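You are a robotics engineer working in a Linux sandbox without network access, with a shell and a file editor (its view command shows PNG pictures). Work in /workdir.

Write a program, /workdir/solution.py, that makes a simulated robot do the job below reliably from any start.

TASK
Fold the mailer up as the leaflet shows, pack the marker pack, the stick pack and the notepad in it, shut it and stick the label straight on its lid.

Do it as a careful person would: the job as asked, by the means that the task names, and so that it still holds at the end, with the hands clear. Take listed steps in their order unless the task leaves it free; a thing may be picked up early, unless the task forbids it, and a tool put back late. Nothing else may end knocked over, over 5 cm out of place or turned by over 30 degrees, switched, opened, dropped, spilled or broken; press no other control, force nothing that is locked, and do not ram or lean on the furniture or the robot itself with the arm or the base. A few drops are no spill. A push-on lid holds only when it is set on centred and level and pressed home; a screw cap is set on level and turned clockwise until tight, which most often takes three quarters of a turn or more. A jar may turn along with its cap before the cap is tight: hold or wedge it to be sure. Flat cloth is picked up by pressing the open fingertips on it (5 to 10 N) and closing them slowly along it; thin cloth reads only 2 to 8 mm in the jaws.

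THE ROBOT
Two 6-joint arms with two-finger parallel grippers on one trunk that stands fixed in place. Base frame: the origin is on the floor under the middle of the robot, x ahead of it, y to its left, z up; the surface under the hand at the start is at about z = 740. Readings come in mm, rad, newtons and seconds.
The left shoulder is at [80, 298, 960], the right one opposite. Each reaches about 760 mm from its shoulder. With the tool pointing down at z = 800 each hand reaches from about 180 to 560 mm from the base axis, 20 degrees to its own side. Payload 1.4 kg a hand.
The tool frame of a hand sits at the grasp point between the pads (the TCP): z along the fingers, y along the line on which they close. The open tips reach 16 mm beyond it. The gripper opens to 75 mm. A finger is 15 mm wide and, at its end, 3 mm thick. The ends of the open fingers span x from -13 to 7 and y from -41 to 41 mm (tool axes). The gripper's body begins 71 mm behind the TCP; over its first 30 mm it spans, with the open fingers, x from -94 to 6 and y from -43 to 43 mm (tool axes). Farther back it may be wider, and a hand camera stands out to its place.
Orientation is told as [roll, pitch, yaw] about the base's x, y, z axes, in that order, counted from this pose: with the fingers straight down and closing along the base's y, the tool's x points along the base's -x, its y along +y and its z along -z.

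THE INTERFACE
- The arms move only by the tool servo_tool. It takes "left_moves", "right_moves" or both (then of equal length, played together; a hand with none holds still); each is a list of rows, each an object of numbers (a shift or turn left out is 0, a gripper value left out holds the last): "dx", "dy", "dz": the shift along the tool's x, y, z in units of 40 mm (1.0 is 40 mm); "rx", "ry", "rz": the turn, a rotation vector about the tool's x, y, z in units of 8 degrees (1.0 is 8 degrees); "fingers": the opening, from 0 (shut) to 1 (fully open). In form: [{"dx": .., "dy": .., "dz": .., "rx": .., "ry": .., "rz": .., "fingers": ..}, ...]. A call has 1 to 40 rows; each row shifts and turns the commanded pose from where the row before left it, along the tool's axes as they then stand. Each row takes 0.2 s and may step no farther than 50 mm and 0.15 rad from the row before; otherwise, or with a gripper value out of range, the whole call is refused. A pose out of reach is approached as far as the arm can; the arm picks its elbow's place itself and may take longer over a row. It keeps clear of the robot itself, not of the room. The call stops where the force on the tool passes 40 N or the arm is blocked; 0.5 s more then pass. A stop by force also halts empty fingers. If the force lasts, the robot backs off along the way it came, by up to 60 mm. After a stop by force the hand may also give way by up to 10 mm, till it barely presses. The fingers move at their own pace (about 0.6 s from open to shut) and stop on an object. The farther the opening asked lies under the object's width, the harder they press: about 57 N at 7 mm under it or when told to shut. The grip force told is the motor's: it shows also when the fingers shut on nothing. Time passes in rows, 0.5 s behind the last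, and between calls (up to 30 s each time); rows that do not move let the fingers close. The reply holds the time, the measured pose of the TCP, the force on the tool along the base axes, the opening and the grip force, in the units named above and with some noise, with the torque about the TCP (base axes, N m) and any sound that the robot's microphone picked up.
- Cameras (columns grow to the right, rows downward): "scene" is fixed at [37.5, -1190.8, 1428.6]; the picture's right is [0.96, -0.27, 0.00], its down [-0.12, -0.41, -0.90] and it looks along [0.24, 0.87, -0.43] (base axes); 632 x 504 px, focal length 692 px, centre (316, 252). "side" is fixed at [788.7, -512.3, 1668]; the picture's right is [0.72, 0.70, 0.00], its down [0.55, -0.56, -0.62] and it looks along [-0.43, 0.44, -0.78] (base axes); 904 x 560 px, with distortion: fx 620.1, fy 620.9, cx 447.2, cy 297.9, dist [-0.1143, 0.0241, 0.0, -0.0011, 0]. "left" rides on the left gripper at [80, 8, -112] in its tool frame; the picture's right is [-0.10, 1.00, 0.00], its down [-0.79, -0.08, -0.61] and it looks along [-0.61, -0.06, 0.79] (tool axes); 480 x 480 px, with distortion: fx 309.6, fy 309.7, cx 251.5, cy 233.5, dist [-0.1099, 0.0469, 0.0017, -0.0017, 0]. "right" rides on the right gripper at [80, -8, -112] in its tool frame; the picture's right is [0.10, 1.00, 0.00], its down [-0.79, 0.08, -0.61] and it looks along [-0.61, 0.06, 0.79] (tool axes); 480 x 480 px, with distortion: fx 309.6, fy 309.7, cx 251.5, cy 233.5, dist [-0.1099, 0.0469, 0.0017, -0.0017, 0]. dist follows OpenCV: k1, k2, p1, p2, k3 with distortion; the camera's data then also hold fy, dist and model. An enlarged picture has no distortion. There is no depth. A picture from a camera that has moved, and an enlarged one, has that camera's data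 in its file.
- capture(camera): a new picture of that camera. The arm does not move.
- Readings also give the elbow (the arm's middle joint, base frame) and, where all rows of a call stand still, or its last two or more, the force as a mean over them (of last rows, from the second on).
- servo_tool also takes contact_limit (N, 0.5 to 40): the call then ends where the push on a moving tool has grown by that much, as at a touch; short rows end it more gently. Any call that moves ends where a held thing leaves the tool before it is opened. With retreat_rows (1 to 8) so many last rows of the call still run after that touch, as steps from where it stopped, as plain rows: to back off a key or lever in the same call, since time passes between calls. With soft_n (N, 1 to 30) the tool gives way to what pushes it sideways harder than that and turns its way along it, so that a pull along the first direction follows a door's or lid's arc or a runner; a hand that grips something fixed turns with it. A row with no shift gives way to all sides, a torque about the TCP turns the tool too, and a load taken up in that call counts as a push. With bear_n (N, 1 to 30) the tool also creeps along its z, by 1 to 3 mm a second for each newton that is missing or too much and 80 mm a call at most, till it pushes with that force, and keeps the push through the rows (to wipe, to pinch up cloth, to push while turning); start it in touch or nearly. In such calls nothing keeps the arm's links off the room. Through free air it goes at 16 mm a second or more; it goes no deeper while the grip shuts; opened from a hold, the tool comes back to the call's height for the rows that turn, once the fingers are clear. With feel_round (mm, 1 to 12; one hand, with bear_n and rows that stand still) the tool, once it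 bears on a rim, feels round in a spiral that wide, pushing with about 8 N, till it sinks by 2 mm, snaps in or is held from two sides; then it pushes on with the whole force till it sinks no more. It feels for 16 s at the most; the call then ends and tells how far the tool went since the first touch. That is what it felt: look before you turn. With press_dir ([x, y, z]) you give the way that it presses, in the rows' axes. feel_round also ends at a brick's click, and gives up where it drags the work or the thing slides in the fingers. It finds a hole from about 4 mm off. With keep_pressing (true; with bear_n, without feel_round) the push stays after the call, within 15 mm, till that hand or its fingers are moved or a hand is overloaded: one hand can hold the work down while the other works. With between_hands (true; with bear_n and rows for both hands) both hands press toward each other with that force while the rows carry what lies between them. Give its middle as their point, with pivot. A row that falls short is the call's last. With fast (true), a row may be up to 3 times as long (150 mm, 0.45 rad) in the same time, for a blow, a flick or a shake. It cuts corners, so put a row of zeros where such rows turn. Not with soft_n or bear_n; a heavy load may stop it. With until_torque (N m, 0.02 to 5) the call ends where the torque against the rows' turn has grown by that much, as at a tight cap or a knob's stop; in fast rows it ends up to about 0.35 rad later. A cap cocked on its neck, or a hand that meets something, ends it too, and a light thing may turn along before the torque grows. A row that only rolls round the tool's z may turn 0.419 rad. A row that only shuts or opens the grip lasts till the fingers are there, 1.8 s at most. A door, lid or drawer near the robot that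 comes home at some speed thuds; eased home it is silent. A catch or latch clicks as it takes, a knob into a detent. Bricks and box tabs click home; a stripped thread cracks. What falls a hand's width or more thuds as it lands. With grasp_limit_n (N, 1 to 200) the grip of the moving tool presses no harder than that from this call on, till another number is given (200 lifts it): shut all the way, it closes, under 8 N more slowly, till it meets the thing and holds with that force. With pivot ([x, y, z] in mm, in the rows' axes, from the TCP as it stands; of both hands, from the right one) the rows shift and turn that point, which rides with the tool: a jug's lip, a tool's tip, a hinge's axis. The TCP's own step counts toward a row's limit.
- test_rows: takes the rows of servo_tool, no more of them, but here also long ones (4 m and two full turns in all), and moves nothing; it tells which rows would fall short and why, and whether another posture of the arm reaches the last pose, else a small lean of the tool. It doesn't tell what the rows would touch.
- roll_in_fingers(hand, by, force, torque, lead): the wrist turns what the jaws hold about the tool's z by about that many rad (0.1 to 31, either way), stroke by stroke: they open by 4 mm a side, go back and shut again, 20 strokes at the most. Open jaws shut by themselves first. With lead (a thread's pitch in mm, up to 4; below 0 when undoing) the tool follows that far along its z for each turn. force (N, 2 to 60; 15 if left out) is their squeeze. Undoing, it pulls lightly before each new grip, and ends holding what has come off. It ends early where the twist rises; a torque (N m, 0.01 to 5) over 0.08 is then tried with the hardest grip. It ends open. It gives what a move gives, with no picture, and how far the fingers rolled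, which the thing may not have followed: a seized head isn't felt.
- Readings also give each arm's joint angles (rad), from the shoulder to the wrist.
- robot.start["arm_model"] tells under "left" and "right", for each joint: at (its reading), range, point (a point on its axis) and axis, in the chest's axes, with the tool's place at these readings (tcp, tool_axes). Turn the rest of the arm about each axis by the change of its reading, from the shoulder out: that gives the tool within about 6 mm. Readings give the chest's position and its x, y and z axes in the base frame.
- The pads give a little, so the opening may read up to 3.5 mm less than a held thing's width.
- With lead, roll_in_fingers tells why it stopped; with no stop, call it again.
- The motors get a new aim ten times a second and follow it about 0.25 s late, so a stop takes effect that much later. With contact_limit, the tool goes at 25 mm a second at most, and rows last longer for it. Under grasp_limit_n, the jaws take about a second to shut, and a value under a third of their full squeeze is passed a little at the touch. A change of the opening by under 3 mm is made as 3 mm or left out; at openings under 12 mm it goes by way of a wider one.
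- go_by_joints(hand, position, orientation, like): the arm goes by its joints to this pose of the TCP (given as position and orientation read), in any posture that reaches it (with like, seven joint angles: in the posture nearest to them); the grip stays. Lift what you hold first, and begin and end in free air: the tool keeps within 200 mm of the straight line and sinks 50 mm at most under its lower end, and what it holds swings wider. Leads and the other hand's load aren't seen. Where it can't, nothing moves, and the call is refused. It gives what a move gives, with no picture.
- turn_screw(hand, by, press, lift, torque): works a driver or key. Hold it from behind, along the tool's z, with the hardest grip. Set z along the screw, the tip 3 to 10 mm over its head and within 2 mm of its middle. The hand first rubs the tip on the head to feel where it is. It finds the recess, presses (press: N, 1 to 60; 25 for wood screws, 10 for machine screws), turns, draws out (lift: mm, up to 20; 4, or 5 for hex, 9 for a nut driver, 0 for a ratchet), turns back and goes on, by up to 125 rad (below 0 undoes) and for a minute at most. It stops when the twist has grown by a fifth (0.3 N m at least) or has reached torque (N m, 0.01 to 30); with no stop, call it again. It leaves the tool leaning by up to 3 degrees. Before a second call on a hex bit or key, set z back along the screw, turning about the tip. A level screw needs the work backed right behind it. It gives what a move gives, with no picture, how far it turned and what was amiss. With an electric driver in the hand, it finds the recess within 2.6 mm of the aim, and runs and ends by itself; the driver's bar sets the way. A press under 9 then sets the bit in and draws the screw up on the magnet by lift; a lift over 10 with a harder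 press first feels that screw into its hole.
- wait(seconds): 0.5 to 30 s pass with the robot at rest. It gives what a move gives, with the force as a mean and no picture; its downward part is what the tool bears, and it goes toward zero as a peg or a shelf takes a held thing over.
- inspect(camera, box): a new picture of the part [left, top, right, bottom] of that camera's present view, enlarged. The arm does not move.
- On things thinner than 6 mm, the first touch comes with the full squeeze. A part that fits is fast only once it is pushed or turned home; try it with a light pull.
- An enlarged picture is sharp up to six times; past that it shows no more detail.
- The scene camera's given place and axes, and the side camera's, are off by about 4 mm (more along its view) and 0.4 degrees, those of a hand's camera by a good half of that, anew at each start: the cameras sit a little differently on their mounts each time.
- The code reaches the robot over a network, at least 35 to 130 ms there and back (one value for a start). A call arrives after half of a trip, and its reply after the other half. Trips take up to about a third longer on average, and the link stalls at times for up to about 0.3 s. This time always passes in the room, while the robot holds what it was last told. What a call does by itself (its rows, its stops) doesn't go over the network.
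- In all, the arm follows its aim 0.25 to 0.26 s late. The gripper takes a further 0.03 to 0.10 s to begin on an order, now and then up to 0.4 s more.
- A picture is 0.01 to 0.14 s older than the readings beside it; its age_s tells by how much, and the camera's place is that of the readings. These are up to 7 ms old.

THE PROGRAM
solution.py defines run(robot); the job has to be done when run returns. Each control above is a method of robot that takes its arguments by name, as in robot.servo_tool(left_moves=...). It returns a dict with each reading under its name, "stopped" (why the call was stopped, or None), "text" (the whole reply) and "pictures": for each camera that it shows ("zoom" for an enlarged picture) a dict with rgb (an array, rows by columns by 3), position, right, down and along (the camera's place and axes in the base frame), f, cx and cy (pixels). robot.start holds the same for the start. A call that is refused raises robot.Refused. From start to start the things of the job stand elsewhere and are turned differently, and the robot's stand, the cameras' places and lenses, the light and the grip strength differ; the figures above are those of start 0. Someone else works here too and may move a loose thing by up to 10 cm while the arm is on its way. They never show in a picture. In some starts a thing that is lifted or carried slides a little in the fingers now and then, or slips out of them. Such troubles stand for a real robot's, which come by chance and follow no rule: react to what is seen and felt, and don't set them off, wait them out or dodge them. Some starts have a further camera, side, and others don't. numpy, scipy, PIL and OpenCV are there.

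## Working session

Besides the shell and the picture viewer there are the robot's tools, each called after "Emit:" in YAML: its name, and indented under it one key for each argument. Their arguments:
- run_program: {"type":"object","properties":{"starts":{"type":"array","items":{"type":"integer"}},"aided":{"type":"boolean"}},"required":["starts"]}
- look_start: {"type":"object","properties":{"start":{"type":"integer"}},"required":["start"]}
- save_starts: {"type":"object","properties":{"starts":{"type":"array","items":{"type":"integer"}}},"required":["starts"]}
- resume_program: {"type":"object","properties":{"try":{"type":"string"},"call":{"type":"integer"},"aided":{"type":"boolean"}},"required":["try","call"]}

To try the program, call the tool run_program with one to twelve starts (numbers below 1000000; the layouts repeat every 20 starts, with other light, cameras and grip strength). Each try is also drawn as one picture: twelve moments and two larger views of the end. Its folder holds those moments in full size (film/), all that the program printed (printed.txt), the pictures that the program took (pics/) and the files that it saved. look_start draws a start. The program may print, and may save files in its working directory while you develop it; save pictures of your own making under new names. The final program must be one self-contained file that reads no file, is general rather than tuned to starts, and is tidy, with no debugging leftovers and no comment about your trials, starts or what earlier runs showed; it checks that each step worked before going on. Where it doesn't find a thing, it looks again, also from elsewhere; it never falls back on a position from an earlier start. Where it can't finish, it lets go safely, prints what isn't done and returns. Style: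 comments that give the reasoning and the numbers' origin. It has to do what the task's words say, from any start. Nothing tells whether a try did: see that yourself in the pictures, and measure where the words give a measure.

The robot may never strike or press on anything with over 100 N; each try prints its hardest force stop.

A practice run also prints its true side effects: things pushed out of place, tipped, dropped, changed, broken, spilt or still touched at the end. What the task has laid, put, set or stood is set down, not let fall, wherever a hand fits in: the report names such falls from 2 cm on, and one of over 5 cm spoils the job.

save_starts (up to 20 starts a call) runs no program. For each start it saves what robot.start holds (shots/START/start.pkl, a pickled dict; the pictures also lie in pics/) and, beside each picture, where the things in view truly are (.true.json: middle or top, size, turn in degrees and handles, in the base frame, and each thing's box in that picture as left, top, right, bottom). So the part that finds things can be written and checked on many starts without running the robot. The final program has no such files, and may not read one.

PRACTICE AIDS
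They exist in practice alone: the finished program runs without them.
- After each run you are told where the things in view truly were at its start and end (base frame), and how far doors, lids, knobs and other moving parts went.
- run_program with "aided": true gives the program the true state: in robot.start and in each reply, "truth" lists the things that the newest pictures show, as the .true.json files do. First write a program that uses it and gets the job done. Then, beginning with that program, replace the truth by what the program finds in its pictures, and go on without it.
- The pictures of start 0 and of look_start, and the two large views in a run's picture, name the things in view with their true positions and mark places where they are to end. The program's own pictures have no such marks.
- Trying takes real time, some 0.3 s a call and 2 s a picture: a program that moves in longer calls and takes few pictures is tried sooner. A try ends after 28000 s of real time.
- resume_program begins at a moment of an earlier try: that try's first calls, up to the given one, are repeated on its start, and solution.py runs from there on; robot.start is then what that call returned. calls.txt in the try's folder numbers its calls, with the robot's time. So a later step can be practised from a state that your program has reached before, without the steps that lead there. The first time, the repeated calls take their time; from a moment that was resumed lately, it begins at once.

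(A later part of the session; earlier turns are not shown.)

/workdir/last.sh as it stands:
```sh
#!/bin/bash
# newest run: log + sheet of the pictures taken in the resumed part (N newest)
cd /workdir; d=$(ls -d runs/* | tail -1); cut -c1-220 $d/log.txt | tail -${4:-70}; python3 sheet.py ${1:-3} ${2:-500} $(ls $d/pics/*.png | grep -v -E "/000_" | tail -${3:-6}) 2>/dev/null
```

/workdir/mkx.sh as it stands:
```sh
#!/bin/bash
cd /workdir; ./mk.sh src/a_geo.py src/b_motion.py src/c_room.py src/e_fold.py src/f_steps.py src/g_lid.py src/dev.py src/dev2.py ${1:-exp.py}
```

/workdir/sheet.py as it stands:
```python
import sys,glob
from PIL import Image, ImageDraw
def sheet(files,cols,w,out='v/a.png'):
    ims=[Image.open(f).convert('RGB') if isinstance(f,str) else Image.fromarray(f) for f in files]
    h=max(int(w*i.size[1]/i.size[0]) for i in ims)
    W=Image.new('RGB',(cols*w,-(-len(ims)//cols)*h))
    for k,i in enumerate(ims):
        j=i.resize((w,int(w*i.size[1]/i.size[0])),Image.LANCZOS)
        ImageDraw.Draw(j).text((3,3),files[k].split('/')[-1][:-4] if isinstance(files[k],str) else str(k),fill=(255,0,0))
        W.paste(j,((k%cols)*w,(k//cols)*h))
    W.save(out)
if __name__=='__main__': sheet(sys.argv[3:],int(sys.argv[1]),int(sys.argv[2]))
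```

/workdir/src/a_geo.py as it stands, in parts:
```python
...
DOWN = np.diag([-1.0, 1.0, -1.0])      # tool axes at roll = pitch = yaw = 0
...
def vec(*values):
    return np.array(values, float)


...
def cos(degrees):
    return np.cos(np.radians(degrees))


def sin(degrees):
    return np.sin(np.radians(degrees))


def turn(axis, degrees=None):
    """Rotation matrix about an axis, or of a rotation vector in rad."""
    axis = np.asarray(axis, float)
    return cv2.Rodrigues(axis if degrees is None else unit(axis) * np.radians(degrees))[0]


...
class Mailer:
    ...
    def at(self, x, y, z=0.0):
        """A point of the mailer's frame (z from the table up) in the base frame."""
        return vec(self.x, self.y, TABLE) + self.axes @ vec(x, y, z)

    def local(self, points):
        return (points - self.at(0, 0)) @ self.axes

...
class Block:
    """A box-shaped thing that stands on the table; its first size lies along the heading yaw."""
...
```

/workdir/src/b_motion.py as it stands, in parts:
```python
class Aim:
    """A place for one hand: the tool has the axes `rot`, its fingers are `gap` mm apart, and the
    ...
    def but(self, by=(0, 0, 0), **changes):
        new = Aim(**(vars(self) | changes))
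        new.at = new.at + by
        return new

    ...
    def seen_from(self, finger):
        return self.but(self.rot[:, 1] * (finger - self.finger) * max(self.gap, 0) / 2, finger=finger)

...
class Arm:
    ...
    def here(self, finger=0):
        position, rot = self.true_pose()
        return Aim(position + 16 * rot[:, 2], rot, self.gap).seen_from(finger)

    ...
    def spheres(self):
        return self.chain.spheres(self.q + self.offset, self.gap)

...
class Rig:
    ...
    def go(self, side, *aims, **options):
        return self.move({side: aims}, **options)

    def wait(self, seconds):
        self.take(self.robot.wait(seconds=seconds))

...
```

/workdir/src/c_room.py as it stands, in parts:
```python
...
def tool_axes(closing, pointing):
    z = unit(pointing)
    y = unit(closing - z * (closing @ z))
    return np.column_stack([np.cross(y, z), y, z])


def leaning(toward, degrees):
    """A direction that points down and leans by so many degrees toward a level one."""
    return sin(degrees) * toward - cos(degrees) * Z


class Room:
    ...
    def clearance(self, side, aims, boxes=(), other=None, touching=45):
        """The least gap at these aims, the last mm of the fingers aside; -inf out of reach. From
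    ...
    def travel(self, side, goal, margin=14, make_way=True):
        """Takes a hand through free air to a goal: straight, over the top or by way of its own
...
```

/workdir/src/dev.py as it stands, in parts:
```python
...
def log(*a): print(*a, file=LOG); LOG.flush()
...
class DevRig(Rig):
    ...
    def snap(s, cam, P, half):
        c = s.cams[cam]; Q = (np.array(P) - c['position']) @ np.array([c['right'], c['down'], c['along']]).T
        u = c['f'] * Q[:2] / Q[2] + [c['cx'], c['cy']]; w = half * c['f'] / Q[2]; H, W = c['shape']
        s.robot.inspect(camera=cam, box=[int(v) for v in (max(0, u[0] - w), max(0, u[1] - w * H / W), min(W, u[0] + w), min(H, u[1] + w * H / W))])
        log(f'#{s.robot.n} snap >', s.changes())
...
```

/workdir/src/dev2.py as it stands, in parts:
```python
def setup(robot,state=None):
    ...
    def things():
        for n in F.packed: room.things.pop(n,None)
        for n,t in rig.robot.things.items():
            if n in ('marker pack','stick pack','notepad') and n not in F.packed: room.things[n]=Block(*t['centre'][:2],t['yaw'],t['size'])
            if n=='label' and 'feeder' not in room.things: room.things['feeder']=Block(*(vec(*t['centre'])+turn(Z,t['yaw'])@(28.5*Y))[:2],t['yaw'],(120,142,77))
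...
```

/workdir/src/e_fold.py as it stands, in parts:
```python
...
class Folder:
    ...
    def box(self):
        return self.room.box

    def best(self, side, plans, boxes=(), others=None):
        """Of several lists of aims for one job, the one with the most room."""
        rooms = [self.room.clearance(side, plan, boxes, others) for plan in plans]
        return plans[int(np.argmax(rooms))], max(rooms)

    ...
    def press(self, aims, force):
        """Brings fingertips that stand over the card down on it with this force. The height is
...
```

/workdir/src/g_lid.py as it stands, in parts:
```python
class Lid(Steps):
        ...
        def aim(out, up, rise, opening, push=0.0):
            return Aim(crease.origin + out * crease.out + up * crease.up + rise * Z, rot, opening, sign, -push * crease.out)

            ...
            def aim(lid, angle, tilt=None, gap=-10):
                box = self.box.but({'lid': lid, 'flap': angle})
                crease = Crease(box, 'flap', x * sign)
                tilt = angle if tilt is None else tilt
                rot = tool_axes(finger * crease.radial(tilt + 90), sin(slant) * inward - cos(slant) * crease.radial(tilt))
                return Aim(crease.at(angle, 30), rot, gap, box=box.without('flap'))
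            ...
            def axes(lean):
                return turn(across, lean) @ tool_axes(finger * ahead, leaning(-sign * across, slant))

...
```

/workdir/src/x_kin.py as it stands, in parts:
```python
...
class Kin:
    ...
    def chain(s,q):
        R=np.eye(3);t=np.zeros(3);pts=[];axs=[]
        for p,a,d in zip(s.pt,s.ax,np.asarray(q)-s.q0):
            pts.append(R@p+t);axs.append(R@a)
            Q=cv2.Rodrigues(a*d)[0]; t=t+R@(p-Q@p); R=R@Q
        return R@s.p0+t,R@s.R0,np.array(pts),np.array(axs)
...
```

View /workdir/v/a.png

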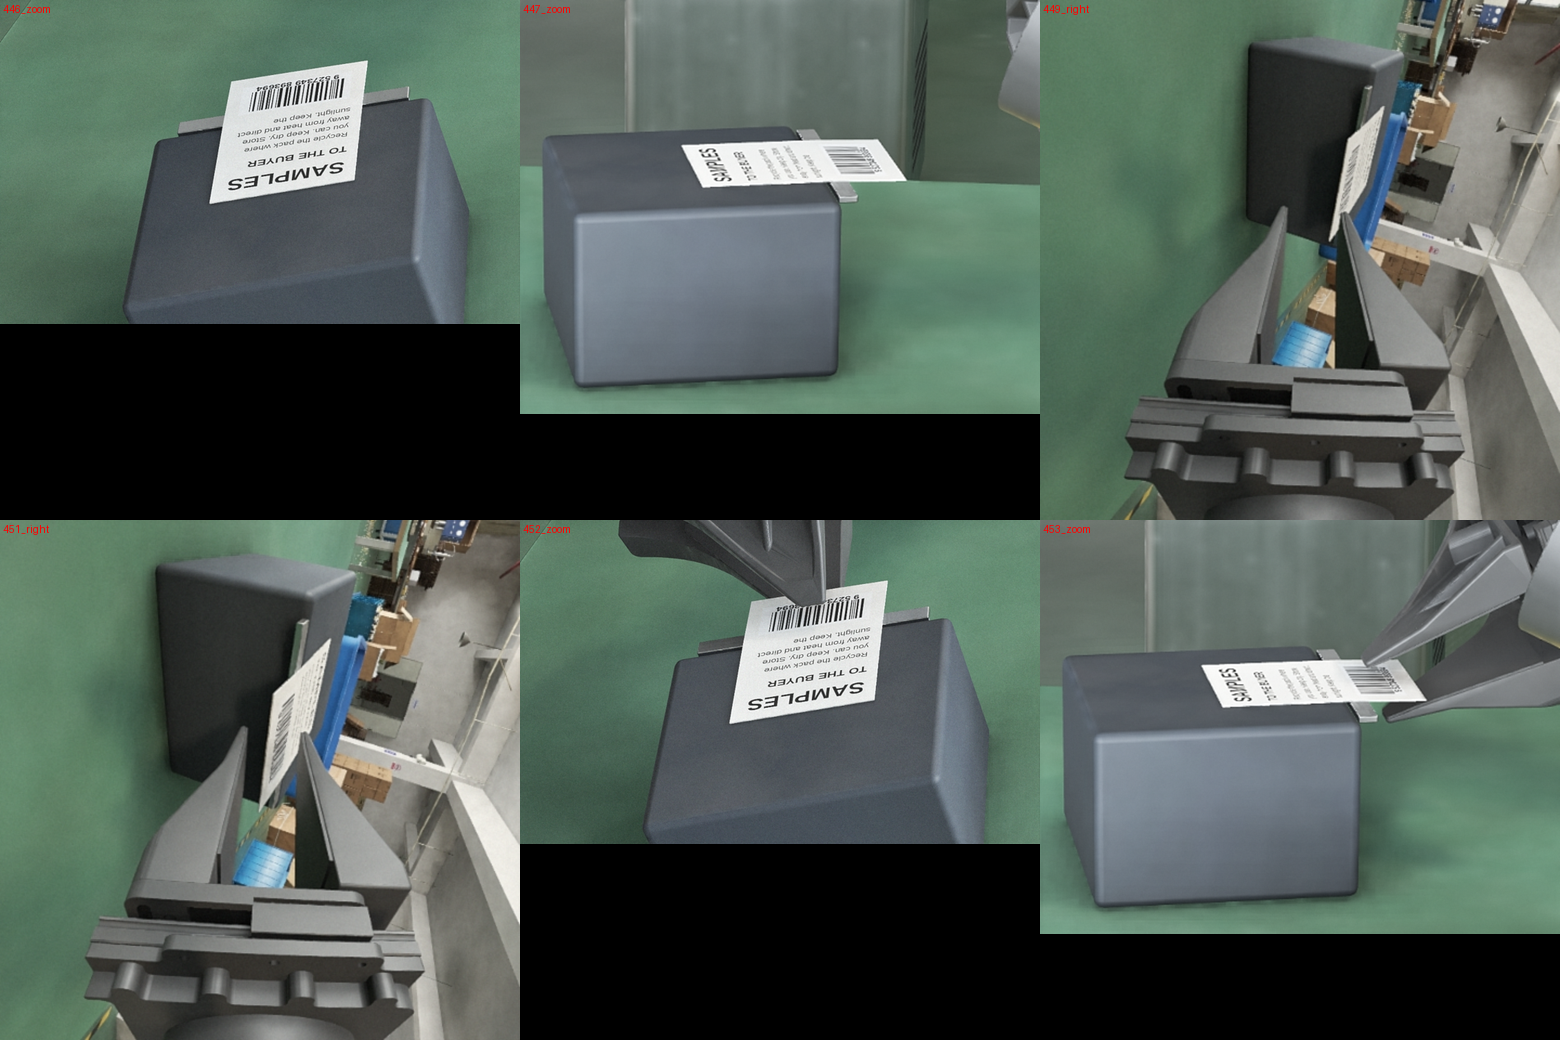

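```bash
cd /workdir && tail -5 runs/075_start19/calls.txt && cat > exp.py <<'E'
def run(robot):
    rig,room,F,look,save=setup(robot,'075_start19/state_n'); T=rig.robot.box; L,R='left','right'
    for n in ('marker pack','stick pack','notepad'): F.packed.add(n)
    look()
    t=rig.robot.things['label']; lab=Block(*t['centre'][:2],t['yaw'],(60,85,75))
    a=rig.arms[R].aim.but(gap=-10)
    def s(h=60):
        rig.snap('scene',rig.arms[R].here().at+30*rig.arms[R].here().rot[:,2],110); t=rig.robot.things['label']; log(t['centre'],t['yaw'],t['tilt'],t['size'],t['foot_top_z'], rig.arms[R].here().at)
    rig.go(R,a,grasp_limit_n=200); rig.wait(1); s()
    rig.go(R,a.but(10*Z-5*lab.axes[:,1]),step=5); s()
    rig.go(R,a.but(30*Z-20*lab.axes[:,1]),step=8); s()
    rig.go(R,a.but(70*Z-30*lab.axes[:,1]),step=8); s(); rig.robot.capture(camera=R)
    rig.snap('side',rig.arms[R].here().at+30*rig.arms[R].here().rot[:,2],110)
    save('o')
E
./mkx.sh
```

```text
388 734.4 s capture
389 735.9 s servo_tool
390 736.0 s capture
391 736.0 s inspect
392 736.1 s inspect
built
```

Emit:
resume_program:
  try: "075_start19"
  call: 392
  aided: true

```text
start 19: the program ran to its end; ended at 743 s after 11 calls; force stops 0; side effects: wj label is still touched; picture: runs/076_start19/film.png
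truly, at the start (base frame, mm): mailer middle [441.0, 41.0, 741.0], turned -94.0 degrees; marker pack middle [404.0, 420.0, 750.0], turned 45.0 degrees; mailer inside top [445.0, 41.0, 743.0], turned -94.0 degrees; stick pack middle [544.0, 448.0, 750.0], turned 0.0 degrees; notepad middle [583.0, 337.0, 749.0], turned 23.0 degrees; label middle [503.0, -336.0, 815.0], turned -74.0 degrees; mailer right front ear middle [337.0, -81.0, 741.0], turned to -0.0 degrees (shut 90.0, open 0.0); mailer front wall middle [345.0, 48.0, 741.0], turned to 0.0 degrees (shut 90.0, open 0.0); mailer right outer wall middle [432.0, -95.0, 741.0], turned to 0.0 degrees (shut 90.0, open 0.0); mailer right wall top middle [429.0, -131.0, 741.0], turned to 0.0 degrees (shut 90.0, open 0.0); mailer right inner wall middle [427.0, -166.0, 741.0], turned to 0.0 degrees (shut 90.0, open 0.0); mailer left front ear middle [355.0, 176.0, 741.0], turned to -0.0 degrees (shut 90.0, open 0.0); mailer right back ear middle [527.0, -94.0, 741.0], turned to 0.0 degrees (shut 90.0, open 0.0); mailer back wall middle [538.0, 34.0, 741.0], turned to -0.0 degrees (shut 90.0, open 0.0); mailer left outer wall middle [451.0, 177.0, 741.0], turned to 0.0 degrees (shut 90.0, open 0.0); mailer left wall top middle [453.0, 212.0, 741.0], turned to 0.0 degrees (shut 90.0, open 0.0)
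truly, at the end (base frame, mm): mailer middle [393.0, 40.0, 741.0], turned -82.0 degrees; label middle [471.0, -341.0, 868.0], turned -73.0 degrees; mailer left wall top middle [379.0, 139.0, 807.0], turned to 86.5 degrees (shut 90.0, open 0.0); mailer left outer wall middle [379.0, 142.0, 774.0], turned to 89.6 degrees (shut 90.0, open 0.0); mailer left inner wall middle [380.0, 135.0, 775.0], turned to 92.9 degrees (shut 90.0, open 0.0); mailer front wall middle [329.0, 31.0, 774.0], turned to 89.3 degrees (shut 90.0, open 0.0); mailer tuck flap middle [332.0, 31.0, 773.0], turned to 88.5 degrees (shut 90.0, open 0.0); mailer lid middle [393.0, 40.0, 804.0], turned to 91.1 degrees (shut 90.0, open 0.0); label feeder middle [542.0, -325.0, 777.0], turned -74.0 degrees; mailer back wall middle [456.0, 48.0, 774.0], turned to 91.0 degrees (shut 90.0, open 0.0); mailer right wall top middle [407.0, -60.0, 806.0], turned to 90.6 degrees (shut 90.0, open 0.0); mailer right inner wall middle [406.0, -56.0, 774.0], turned to 88.8 degrees (shut 90.0, open 0.0); mailer right outer wall middle [407.0, -63.0, 774.0], turned to 89.6 degrees (shut 90.0, open 0.0)
truly, parts that move: mailer right front ear turns from 90 (shut) to 0 (open) degrees: -0 at the start, -0 to -0 on the way, -0 at the end; mailer front wall turns from 90 (shut) to 0 (open) degrees: 0 at the start, 0 to 89.3 on the way, 89.3 at the end; mailer right outer wall turns from 90 (shut) to 0 (open) degrees: 0 at the start, 0 to 89.6 on the way, 89.6 at the end; mailer right wall top turns from 90 (shut) to 0 (open) degrees: 0 at the start, 0 to 90.6 on the way, 90.6 at the end; mailer right inner wall turns from 90 (shut) to 0 (open) degrees: 0 at the start, 0 to 88.8 on the way, 88.8 at the end; mailer left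 front ear turns from 90 (shut) to 0 (open) degrees: -0 at the start, -0 to -0 on the way, -0 at the end; mailer right back ear turns from 90 (shut) to 0 (open) degrees: 0 at the start, 0 to 0 on the way, 0 at the end; mailer back wall turns from 90 (shut) to 0 (open) degrees: -0 at the start, -0 to 91 on the way, 91 at the end
```

```bash
cd /workdir && ./last.sh 3 520 6
```

```text
#393  r(392,32,80) e(0,2,5) F(3,-2,2) o0    > at=(393,40,-82,0) front=89 back=91 lid=91 flap=88 frontE+=90 backE+=90 outer+=90 top+=91 inner+=89 wing+=93 frontE-=90 backE-=90 outer-=90 top-=86 inner-=93 wing-=89
#395 snap > 
[507.0, -335.0, 820.0] -74.0 0 [60.0, 85.0, 0.0] [815.0, 825.0] [ 479.3 -343.2  819.7]
#396  r(392,25,84) e(0,0,-1) F(-1,1,-4) o0    > 
#397 snap > 
[499.0, -334.0, 821.0] -74.0 4 [60.0, 85.0, 0.0] [815.0, 828.0] [ 471.9 -344.4  823.8]
#398  r(393,9,103) e(-1,-1,-2) F(-1,2,-4) o0    > 
#399 snap > 
[482.0, -338.0, 831.0] -73.0 22 [60.0, 85.0, 0.0] [815.0, 848.0] [ 456.4 -348.4  843. ]
#400  r(394,0,143) e(-1,0,-2) F(1,4,-3) o0    > 
#401 snap > 
[472.0, -341.0, 869.0] -73.0 27 [60.0, 85.0, 0.0] [850.0, 888.0] [ 447.7 -350.4  883.5]
#403 snap > 
=== saved o at call 403: [393,40,-82] front=89 back=91 lid=91 flap=88 frontE+=90 backE+=90 outer+=90 top+=91 inner+=89 wing+=93 frontE-=90 backE-=90 outer-=90 top-=86 inner-=93 wing-=89
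```

View /workdir/v/a.png

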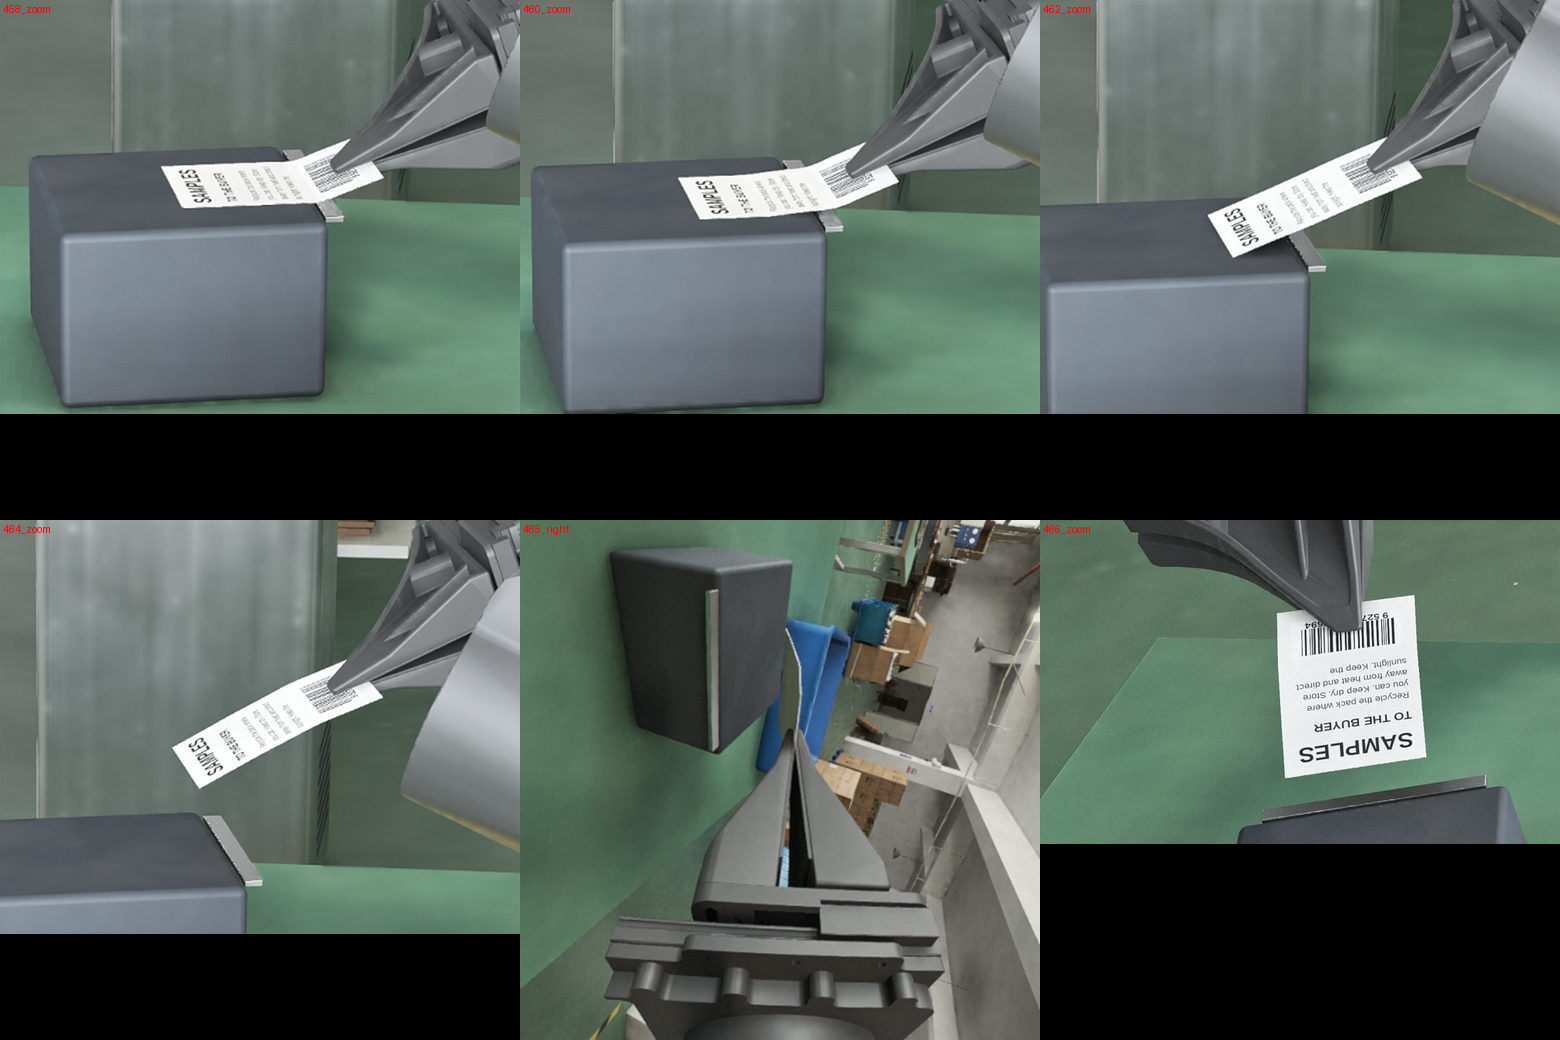

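```bash
cd /workdir
cat > exp.py <<'E'
def run(robot):
    rig,room,F,look,save=setup(robot,'076_start19/state_o'); T=rig.robot.box; L,R='left','right'
    for n in ('marker pack','stick pack','notepad'): F.packed.add(n)
    look(); box=room.box
    room.things['feeder']=Block(542,-325,-74,(120,118,75))
    def s(h=90,c='scene'):
        rig.snap(c,box.at(20,0,80),h); t=rig.robot.things['label']; log('label',box.local(vec(*t['centre'])),t['yaw']-box.yaw,t['tilt'],t['foot_top_z'], box.local(rig.arms[R].here().at))
    f=np.sign(rig.arms[R].aim.rot[2,1])
    def aim(y,z,down,gap=-10): return Aim(box.at(20,y,66+z),tool_axes(f*Z,leaning(box.axes[:,1],90-down)),gap)
    arc=lambda a,down: aim(42.5-68*cos(a),68*sin(a)+3*(a<10),down)
    path=[arc(37,30).but(25*Z),arc(37,30),arc(25,30),arc(14,30),arc(5,30),arc(1,30)]
    log([room.clearance(R,[a],[box]) for a in path])
    room.travel(R,path[0].but(20*Z)); rig.go(R,path[0]); s()
    for a in path[1:]:
        rig.go(R,a,step=8); s()
    rig.robot.capture(camera=R)
    save('p')
E
./mkx.sh
```

```text
built
```

Emit:
resume_program:
  try: "076_start19"
  call: 403
  aided: true

```text
start 19: the program ran to its end; ended at 757 s after 15 calls; force stops 0; side effects: wj label is still touched; picture: runs/077_start19/film.png
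truly, at the start (base frame, mm): mailer middle [441.0, 41.0, 741.0], turned -94.0 degrees; marker pack middle [404.0, 420.0, 750.0], turned 45.0 degrees; mailer inside top [445.0, 41.0, 743.0], turned -94.0 degrees; stick pack middle [544.0, 448.0, 750.0], turned 0.0 degrees; notepad middle [583.0, 337.0, 749.0], turned 23.0 degrees; label middle [503.0, -336.0, 815.0], turned -74.0 degrees; mailer right front ear middle [337.0, -81.0, 741.0], turned to -0.0 degrees (shut 90.0, open 0.0); mailer front wall middle [345.0, 48.0, 741.0], turned to 0.0 degrees (shut 90.0, open 0.0); mailer right outer wall middle [432.0, -95.0, 741.0], turned to 0.0 degrees (shut 90.0, open 0.0); mailer right wall top middle [429.0, -131.0, 741.0], turned to 0.0 degrees (shut 90.0, open 0.0); mailer right inner wall middle [427.0, -166.0, 741.0], turned to 0.0 degrees (shut 90.0, open 0.0); mailer left front ear middle [355.0, 176.0, 741.0], turned to -0.0 degrees (shut 90.0, open 0.0); mailer right back ear middle [527.0, -94.0, 741.0], turned to 0.0 degrees (shut 90.0, open 0.0); mailer back wall middle [538.0, 34.0, 741.0], turned to -0.0 degrees (shut 90.0, open 0.0); mailer left outer wall middle [451.0, 177.0, 741.0], turned to 0.0 degrees (shut 90.0, open 0.0); mailer left wall top middle [453.0, 212.0, 741.0], turned to 0.0 degrees (shut 90.0, open 0.0)
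truly, at the end (base frame, mm): mailer middle [394.0, 40.0, 742.0], turned -82.0 degrees; label middle [398.0, 18.0, 814.0], turned -80.0 degrees; mailer lid middle [395.0, 41.0, 804.0], turned to 91.3 degrees (shut 90.0, open 0.0); mailer tuck flap middle [333.0, 32.0, 773.0], turned to 88.3 degrees (shut 90.0, open 0.0); mailer front wall middle [330.0, 32.0, 774.0], turned to 89.4 degrees (shut 90.0, open 0.0); mailer right wall top middle [407.0, -59.0, 807.0], turned to 90.6 degrees (shut 90.0, open 0.0); mailer right inner wall middle [407.0, -55.0, 775.0], turned to 88.8 degrees (shut 90.0, open 0.0); mailer right outer wall middle [408.0, -62.0, 774.0], turned to 89.6 degrees (shut 90.0, open 0.0); mailer back wall middle [457.0, 49.0, 774.0], turned to 90.9 degrees (shut 90.0, open 0.0); mailer left lid wing middle [382.0, 132.0, 780.0], turned to 89.1 degrees (shut 90.0, open 0.0); mailer left wall top middle [381.0, 140.0, 807.0], turned to 86.5 degrees (shut 90.0, open 0.0); mailer left inner wall middle [381.0, 136.0, 775.0], turned to 92.9 degrees (shut 90.0, open 0.0); mailer left outer wall middle [380.0, 143.0, 774.0], turned to 89.6 degrees (shut 90.0, open 0.0); label feeder middle [542.0, -325.0, 777.0], turned -74.0 degrees
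truly, parts that move: mailer right front ear turns from 90 (shut) to 0 (open) degrees: -0 at the start, -0 to 89.6 on the way, 89.6 at the end; mailer front wall turns from 90 (shut) to 0 (open) degrees: 0 at the start, 0 to 89.4 on the way, 89.4 at the end; mailer right outer wall turns from 90 (shut) to 0 (open) degrees: 0 at the start, 0 to 89.6 on the way, 89.6 at the end; mailer right wall top turns from 90 (shut) to 0 (open) degrees: 0 at the start, 0 to 90.6 on the way, 90.6 at the end; mailer right inner wall turns from 90 (shut) to 0 (open) degrees: 0 at the start, 0 to 88.8 on the way, 88.8 at the end; mailer left front ear turns from 90 (shut) to 0 (open) degrees: -0 at the start, -0 to -0 on the way, -0 at the end; mailer right back ear turns from 90 (shut) to 0 (open) degrees: 0 at the start, 0 to 0 on the way, 0 at the end; mailer back wall turns from 90 (shut) to 0 (open) degrees: -0 at the start, -0 to 91 on the way, 90.9 at the end
```

```bash
cd /workdir && ./last.sh 4 400 7
```

```text
[-inf, -inf, -inf, -inf, -inf, -inf]
#404  l(-303,-63,170) e(-2,-1,0) F(0,-4,-1) o26    > at=(393,40,-82,0) front=89 back=91 lid=91 flap=88 frontE+=90 backE+=90 outer+=90 top+=91 inner+=89 wing+=93 frontE-=90 backE-=90 outer-=90 top-=86 inner-=93 wing-=89
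#405  r(19,-15,143) e(-1,-3,-9) F(3,-2,1) o0  IK2  > 
#406  r(23,-14,123) e(3,-3,-9) F(1,0,2) o0  IK2  > 
#407 snap > 
label [ 23.2   6.8 107. ] 1.0 39 [820.0, 875.0] [ 23.2 -14.4 123. ]
#408  r(22,-14,103) e(2,-2,-4) F(0,0,2) o0  IK2  > 
#409 snap > 
label [23.5  8.8 91. ] 1.0 32 [807.0, 854.0] [ 22.5 -14.2 102.9]
#410  r(22,-23,90) e(2,-4,-5) F(2,-1,3) o0  IK5  > 
#411 snap > 
label [23.8  3.7 84. ] 2.0 21 [807.0, 841.0] [ 22.  -23.3  89.7]
#412  r(22,-27,79) e(2,-4,-4) F(0,1,2) o0  IK7  > 
#413 snap > 
label [24.3  0.6 78. ] 2.0 12 [806.0, 830.0] [ 22.4 -27.5  78.8]
#414  r(22,-28,71) e(2,-3,-4) F(0,0,3) o0  IK8  > 
#415 snap > 
label [23.3  0.8 74. ] 2.0 5 [805.0, 823.0] [ 21.5 -28.2  71.4]
#416  r(21,-28,71) e(1,-1,1) F(2,-2,4) o0  IK8  > at=(394,40,-82,0)
#417 snap > 
label [22.5  1.9 73. ] 2.0 5 [805.0, 822.0] [ 21.  -26.8  70.9]
=== saved p at call 418: [394,40,-82] front=89 back=91 lid=91 flap=88 frontE+=90 backE+=90 outer+=90 top+=91 inner+=89 wing+=93 frontE-=90 backE-=90 outer-=90 top-=86 inner-=93 wing-=89
```

View /workdir/v/a.png

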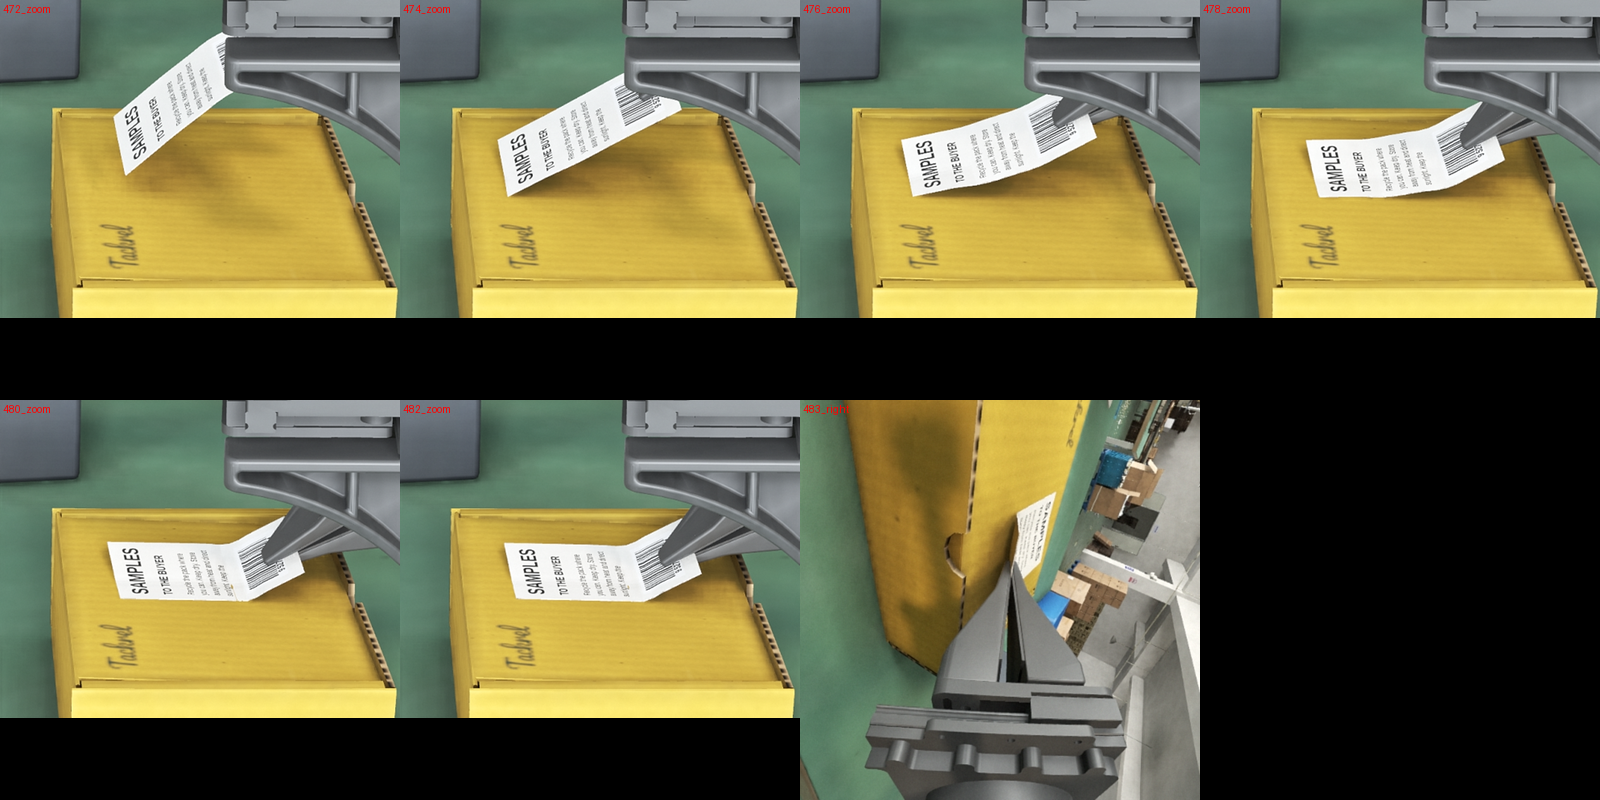

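```bash
cd /workdir && cat > exp.py <<'E'
def run(robot):
    rig,room,F,look,save=setup(robot,'077_start19/state_p'); T=rig.robot.box; L,R='left','right'
    for n in ('marker pack','stick pack','notepad'): F.packed.add(n)
    look(); box=room.box
    room.things['feeder']=Block(542,-325,-74,(120,118,75))
    def s(h=90,c='scene'):
        rig.snap(c,box.at(20,0,80),h); t=rig.robot.things['label']; log('label',box.local(vec(*t['centre'])),t['yaw']-box.yaw,t['tilt'],t['foot_top_z'], box.local(rig.arms[R].here().at), {k:v for k,v in t.items() if k not in ('name','centre','yaw','tilt','foot_top_z','size','box')})
    log(np.degrees(rig.arms[R].q), np.degrees(rig.arms[R].chain.limits.T))
    a=rig.arms[R].aim; f=int(np.sign(a.rot[2,1]))
    a=a.but(gap=0).seen_from(-f).but(2*Z)
    rig.go(R,a.but(gap=14),step=8); s()
    for d in (8,16,30,60):
        rig.go(R,a.but(-d*box.axes[:,1]+d/10*Z,gap=14),step=6); s()
    rig.wait(3); s()
    save('q')
E
./mkx.sh
```

```text
built
```

Emit:
resume_program:
  try: "077_start19"
  call: 418
  aided: true

```text
start 19: the program ran to its end; ended at 767 s after 12 calls; force stops 0; side effects: none; picture: runs/078_start19/film.png
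truly, at the start (base frame, mm): mailer middle [441.0, 41.0, 741.0], turned -94.0 degrees; marker pack middle [404.0, 420.0, 750.0], turned 45.0 degrees; mailer inside top [445.0, 41.0, 743.0], turned -94.0 degrees; stick pack middle [544.0, 448.0, 750.0], turned 0.0 degrees; notepad middle [583.0, 337.0, 749.0], turned 23.0 degrees; label middle [503.0, -336.0, 815.0], turned -74.0 degrees; mailer right front ear middle [337.0, -81.0, 741.0], turned to -0.0 degrees (shut 90.0, open 0.0); mailer front wall middle [345.0, 48.0, 741.0], turned to 0.0 degrees (shut 90.0, open 0.0); mailer right outer wall middle [432.0, -95.0, 741.0], turned to 0.0 degrees (shut 90.0, open 0.0); mailer right wall top middle [429.0, -131.0, 741.0], turned to 0.0 degrees (shut 90.0, open 0.0); mailer right inner wall middle [427.0, -166.0, 741.0], turned to 0.0 degrees (shut 90.0, open 0.0); mailer left front ear middle [355.0, 176.0, 741.0], turned to -0.0 degrees (shut 90.0, open 0.0); mailer right back ear middle [527.0, -94.0, 741.0], turned to 0.0 degrees (shut 90.0, open 0.0); mailer back wall middle [538.0, 34.0, 741.0], turned to -0.0 degrees (shut 90.0, open 0.0); mailer left outer wall middle [451.0, 177.0, 741.0], turned to 0.0 degrees (shut 90.0, open 0.0); mailer left wall top middle [453.0, 212.0, 741.0], turned to 0.0 degrees (shut 90.0, open 0.0)
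truly, at the end (base frame, mm): mailer middle [350.0, 21.0, 741.0], turned -95.0 degrees; label middle [349.0, -2.0, 818.0], turned -94.0 degrees; mailer lid middle [351.0, 21.0, 804.0], turned to 91.2 degrees (shut 90.0, open 0.0); mailer tuck flap middle [289.0, 27.0, 773.0], turned to 88.4 degrees (shut 90.0, open 0.0); mailer front wall middle [286.0, 27.0, 774.0], turned to 89.4 degrees (shut 90.0, open 0.0); mailer right wall top middle [341.0, -78.0, 806.0], turned to 90.6 degrees (shut 90.0, open 0.0); mailer right inner wall middle [342.0, -75.0, 774.0], turned to 88.8 degrees (shut 90.0, open 0.0); mailer right outer wall middle [341.0, -82.0, 774.0], turned to 89.6 degrees (shut 90.0, open 0.0); mailer back wall middle [413.0, 16.0, 774.0], turned to 90.9 degrees (shut 90.0, open 0.0); mailer left lid wing middle [359.0, 113.0, 780.0], turned to 89.1 degrees (shut 90.0, open 0.0); mailer left wall top middle [359.0, 121.0, 807.0], turned to 86.5 degrees (shut 90.0, open 0.0); mailer left inner wall middle [358.0, 117.0, 775.0], turned to 92.9 degrees (shut 90.0, open 0.0); mailer left outer wall middle [359.0, 124.0, 774.0], turned to 89.6 degrees (shut 90.0, open 0.0); label feeder middle [542.0, -325.0, 777.0], turned -74.0 degrees
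truly, parts that move: mailer right front ear turns from 90 (shut) to 0 (open) degrees: -0 at the start, -0 to -0 on the way, -0 at the end; mailer front wall turns from 90 (shut) to 0 (open) degrees: 0 at the start, 0 to 89.4 on the way, 89.4 at the end; mailer right outer wall turns from 90 (shut) to 0 (open) degrees: 0 at the start, 0 to 89.6 on the way, 89.6 at the end; mailer right wall top turns from 90 (shut) to 0 (open) degrees: 0 at the start, 0 to 90.6 on the way, 90.6 at the end; mailer right inner wall turns from 90 (shut) to 0 (open) degrees: 0 at the start, 0 to 88.8 on the way, 88.8 at the end; mailer left front ear turns from 90 (shut) to 0 (open) degrees: -0 at the start, -0 to -0 on the way, -0 at the end; mailer right back ear turns from 90 (shut) to 0 (open) degrees: 0 at the start, 0 to 0 on the way, 0 at the end; mailer back wall turns from 90 (shut) to 0 (open) degrees: -0 at the start, -0 to 91 on the way, 90.9 at the end
```

```bash
cd /workdir && ./last.sh 3 480 6
```

```text
[ 57.4  30.2 143.2 -42.2 131.  117.9] [[-148.  -88.    2.  -88.    2. -118.]
 [ 173.  118.  175.   88.  178.  118.]]
#419  r(24,-28,71) e(3,-1,-1) F(-1,0,-3) o14  IK7  > at=(394,41,-82,0) front=89 back=91 lid=91 flap=88 frontE+=90 backE+=90 outer+=90 top+=91 inner+=89 wing+=93 frontE-=90 backE-=90 outer-=90 top-=86 inner-=93 wing-=89
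#420 snap > 
label [22.3  0.9 73. ] 1.0 3 [806.0, 821.0] [ 22.3 -24.1  76.8] {}
#421  r(22,-31,69) e(3,-3,-4) F(-1,3,-4) o14  IK10  > at=(389,37,-84,0)
#422 snap > 
label [25.3 -6.6 75. ] -1.0 11 [806.0, 824.0] [ 22.3 -33.6  74.9] {}
#423  r(21,-32,69) e(4,-3,-4) F(-1,2,-4) o14  IK14  > at=(382,34,-86,0)
#424 snap > at=(381,34,-86,0)
label [ 27.2 -14.9  76. ] -3.0 12 [806.0, 826.0] [ 22.7 -42.4  75.5] {}
#425  r(21,-32,69) e(4,-4,-6) F(-2,2,-4) o14  IK22  > at=(369,29,-90,0)
#426 snap > at=(369,28,-90,0)
label [ 31.2 -29.6  76. ] -6.0 11 [806.0, 827.0] [ 22.7 -57.7  74.9] {}
#427  r(20,-34,71) e(4,4,-8) F(-3,2,-3) o14  IK41 right hand out of reach, approached as far as the arm can: row 5 (row 5: the arm would meet the robot's body;  > at=(350,21,-95,0)
#428 snap > 
label [ 35.3 -50.4  78. ] -12.0 13 [806.0, 829.0] [ 22.9 -80.1  76.4] {}
#430 snap > 
label [ 35.3 -50.4  78. ] -12.0 14 [806.0, 829.0] [ 23.  -80.2  76.4] {}
=== saved q at call 430: [350,21,-95] front=89 back=91 lid=91 flap=88 frontE+=90 backE+=90 outer+=90 top+=91 inner+=89 wing+=93 frontE-=90 backE-=90 outer-=90 top-=86 inner-=93 wing-=89
```

View /workdir/v/a.png

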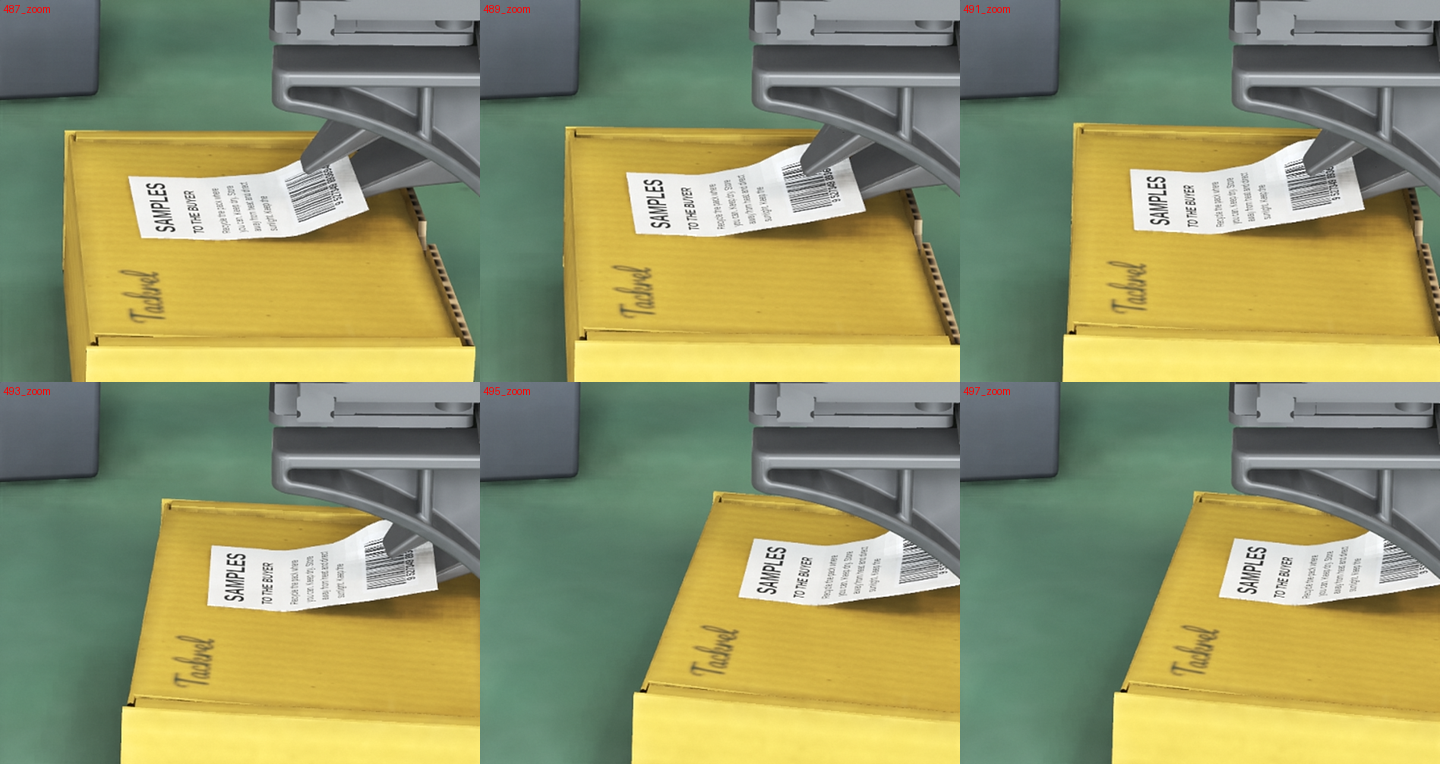

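```bash
cd /workdir && cat > exp.py <<'E'
def run(robot):
    rig,room,F,look,save=setup(robot,'077_start19/state_p'); T=rig.robot.box; L,R='left','right'
    for n in ('marker pack','stick pack','notepad'): F.packed.add(n)
    look(); box=room.box
    room.things['feeder']=Block(542,-325,-74,(120,118,75))
    def s(h=110,c='side'):
        rig.snap(c,box.at(20,0,80),h); t=rig.robot.things['label']; log('label',T.local(vec(*t['centre'])),t['yaw']-T.yaw,t['tilt'],t['foot_top_z'], T.local(rig.arms[R].here().at))
    a=rig.arms[R].aim; f=int(np.sign(a.rot[2,1]))
    F.holding[R]=a
    other=rig.arms[R].spheres()
    plans=[[Aim(box.at(20,6,66),box.axes@turn(vec(sin(way),-cos(way),0),lean)@turn(Z,cam-180)@DOWN)] for lean in (0,15,30) for way in range(0,360,45) for cam in range(180,361,45)]
    (p,),r=F.best(L,plans,[box],other); log('room',r,p.rot[:,2]@box.axes,p.rot[:,0]@box.axes)
    room.travel(L,p.but(30*Z)); F.press({L:p},12); s()
    a=a.but(gap=0).seen_from(-f).but(2*Z)
    rig.go(R,a.but(gap=14),step=8); s()
    for d in (8,16,30,45):
        rig.go(R,a.but(-d*box.axes[:,1]+d/10*Z,gap=14),step=6); s()
    save('q')
E
./mkx.sh
```

```text
built
```

Emit:
resume_program:
  try: "077_start19"
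  call: 418
  aided: true

```text
start 19: the program ran to its end; ended at 770 s after 15 calls; force stops 0; side effects: wj label is still touched; picture: runs/079_start19/film.png
truly, at the start (base frame, mm): mailer middle [441.0, 41.0, 741.0], turned -94.0 degrees; marker pack middle [404.0, 420.0, 750.0], turned 45.0 degrees; mailer inside top [445.0, 41.0, 743.0], turned -94.0 degrees; stick pack middle [544.0, 448.0, 750.0], turned 0.0 degrees; notepad middle [583.0, 337.0, 749.0], turned 23.0 degrees; label middle [503.0, -336.0, 815.0], turned -74.0 degrees; mailer right front ear middle [337.0, -81.0, 741.0], turned to -0.0 degrees (shut 90.0, open 0.0); mailer front wall middle [345.0, 48.0, 741.0], turned to 0.0 degrees (shut 90.0, open 0.0); mailer right outer wall middle [432.0, -95.0, 741.0], turned to 0.0 degrees (shut 90.0, open 0.0); mailer right wall top middle [429.0, -131.0, 741.0], turned to 0.0 degrees (shut 90.0, open 0.0); mailer right inner wall middle [427.0, -166.0, 741.0], turned to 0.0 degrees (shut 90.0, open 0.0); mailer left front ear middle [355.0, 176.0, 741.0], turned to -0.0 degrees (shut 90.0, open 0.0); mailer right back ear middle [527.0, -94.0, 741.0], turned to 0.0 degrees (shut 90.0, open 0.0); mailer back wall middle [538.0, 34.0, 741.0], turned to -0.0 degrees (shut 90.0, open 0.0); mailer left outer wall middle [451.0, 177.0, 741.0], turned to 0.0 degrees (shut 90.0, open 0.0); mailer left wall top middle [453.0, 212.0, 741.0], turned to 0.0 degrees (shut 90.0, open 0.0)
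truly, at the end (base frame, mm): label middle [396.0, 18.0, 807.0], turned -81.0 degrees; mailer lid middle [394.0, 41.0, 804.0], turned to 91.0 degrees (shut 90.0, open 0.0); mailer front wall middle [330.0, 33.0, 774.0], turned to 89.3 degrees (shut 90.0, open 0.0); mailer tuck flap middle [333.0, 33.0, 773.0], turned to 88.6 degrees (shut 90.0, open 0.0); mailer back wall middle [457.0, 49.0, 774.0], turned to 91.1 degrees (shut 90.0, open 0.0); mailer right lid wing middle [406.0, -49.0, 780.0], turned to 93.0 degrees (shut 90.0, open 0.0); mailer right wall top middle [407.0, -59.0, 806.0], turned to 90.6 degrees (shut 90.0, open 0.0); mailer right inner wall middle [406.0, -55.0, 774.0], turned to 88.8 degrees (shut 90.0, open 0.0); mailer right outer wall middle [407.0, -62.0, 774.0], turned to 89.6 degrees (shut 90.0, open 0.0); mailer left lid wing middle [382.0, 132.0, 780.0], turned to 89.1 degrees (shut 90.0, open 0.0); mailer left wall top middle [381.0, 140.0, 807.0], turned to 86.5 degrees (shut 90.0, open 0.0); mailer left inner wall middle [382.0, 136.0, 775.0], turned to 92.9 degrees (shut 90.0, open 0.0); mailer left outer wall middle [381.0, 143.0, 774.0], turned to 89.6 degrees (shut 90.0, open 0.0); label feeder middle [542.0, -325.0, 777.0], turned -74.0 degrees
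truly, parts that move: mailer right front ear turns from 90 (shut) to 0 (open) degrees: -0 at the start, -0 to -0 on the way, -0 at the end; mailer front wall turns from 90 (shut) to 0 (open) degrees: 0 at the start, 0 to 89.4 on the way, 89.3 at the end; mailer right outer wall turns from 90 (shut) to 0 (open) degrees: 0 at the start, 0 to 89.6 on the way, 89.6 at the end; mailer right wall top turns from 90 (shut) to 0 (open) degrees: 0 at the start, 0 to 90.6 on the way, 90.6 at the end; mailer right inner wall turns from 90 (shut) to 0 (open) degrees: 0 at the start, 0 to 88.8 on the way, 88.8 at the end; mailer left front ear turns from 90 (shut) to 0 (open) degrees: -0 at the start, -0 to -0 on the way, -0 at the end; mailer right back ear turns from 90 (shut) to 0 (open) degrees: 0 at the start, 0 to 0 on the way, 0 at the end; mailer back wall turns from 90 (shut) to 0 (open) degrees: -0 at the start, -0 to 91.1 on the way, 91.1 at the end
```

```bash
cd /workdir && ./last.sh 3 480 6
```

```text
room 13.462475856467776 [ 0.4 -0.4 -0.9] [-0.9 -0.1 -0.4]
#419  l(21,5,95) e(1,-1,-1) F(-2,-4,0) o0    > at=(394,40,-82,0) front=89 back=91 lid=91 flap=88 frontE+=90 backE+=90 outer+=90 top+=91 inner+=89 wing+=93 frontE-=90 backE-=90 outer-=90 top-=86 inner-=93 wing-=89
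#420  l(22,2,68) e(2,-4,5) F(0,6,14) o0    > 
#421  l(21,3,67) e(1,-3,1) F(-3,-4,12) o0    > 
#422  l(21,3,67) e(1,-3,1) F(-3,-4,11) o0    > 
#423 snap > 
label [22.3  0.9 73. ] 1.0 4 [805.0, 821.0] [ 20.6 -27.9  70.7]
#424  r(23,-28,69) e(3,-2,-3) F(0,0,-2) o14  IK7  > flap=89
#425 snap > 
label [22.2 -0.1 72. ] 1.0 3 [805.0, 819.0] [ 22.6 -24.8  75. ]
#426  r(24,-38,67) e(4,-4,-6) F(-1,2,-2) o14  IK10  > 
#427 snap > 
label [22.1 -1.1 70. ] 1.0 3 [805.0, 814.0] [ 23.9 -34.7  72.8]
#428  r(23,-47,69) e(3,-5,-5) F(0,1,-4) o14  IK14  > 
#429 snap > 
label [22.1 -1.1 67. ] 1.0 3 [805.0, 809.0] [ 22.4 -43.5  74.7]
#430  r(23,-61,69) e(4,-5,-6) F(-1,1,-1) o14  IK22  > 
#431 snap > 
label [22.1 -1.1 67. ] 1.0 3 [805.0, 809.0] [ 22.6 -57.8  75.2]
#432  r(24,-77,70) e(4,-5,-7) F(-2,2,-2) o14  IK31  > 
#433 snap > 
label [22.1 -1.1 67. ] 1.0 3 [805.0, 809.0] [ 23.2 -73.4  75.7]
=== saved q at call 433: [394,40,-82] front=89 back=91 lid=91 flap=89 frontE+=90 backE+=90 outer+=90 top+=91 inner+=89 wing+=93 frontE-=90 backE-=90 outer-=90 top-=86 inner-=93 wing-=89
```

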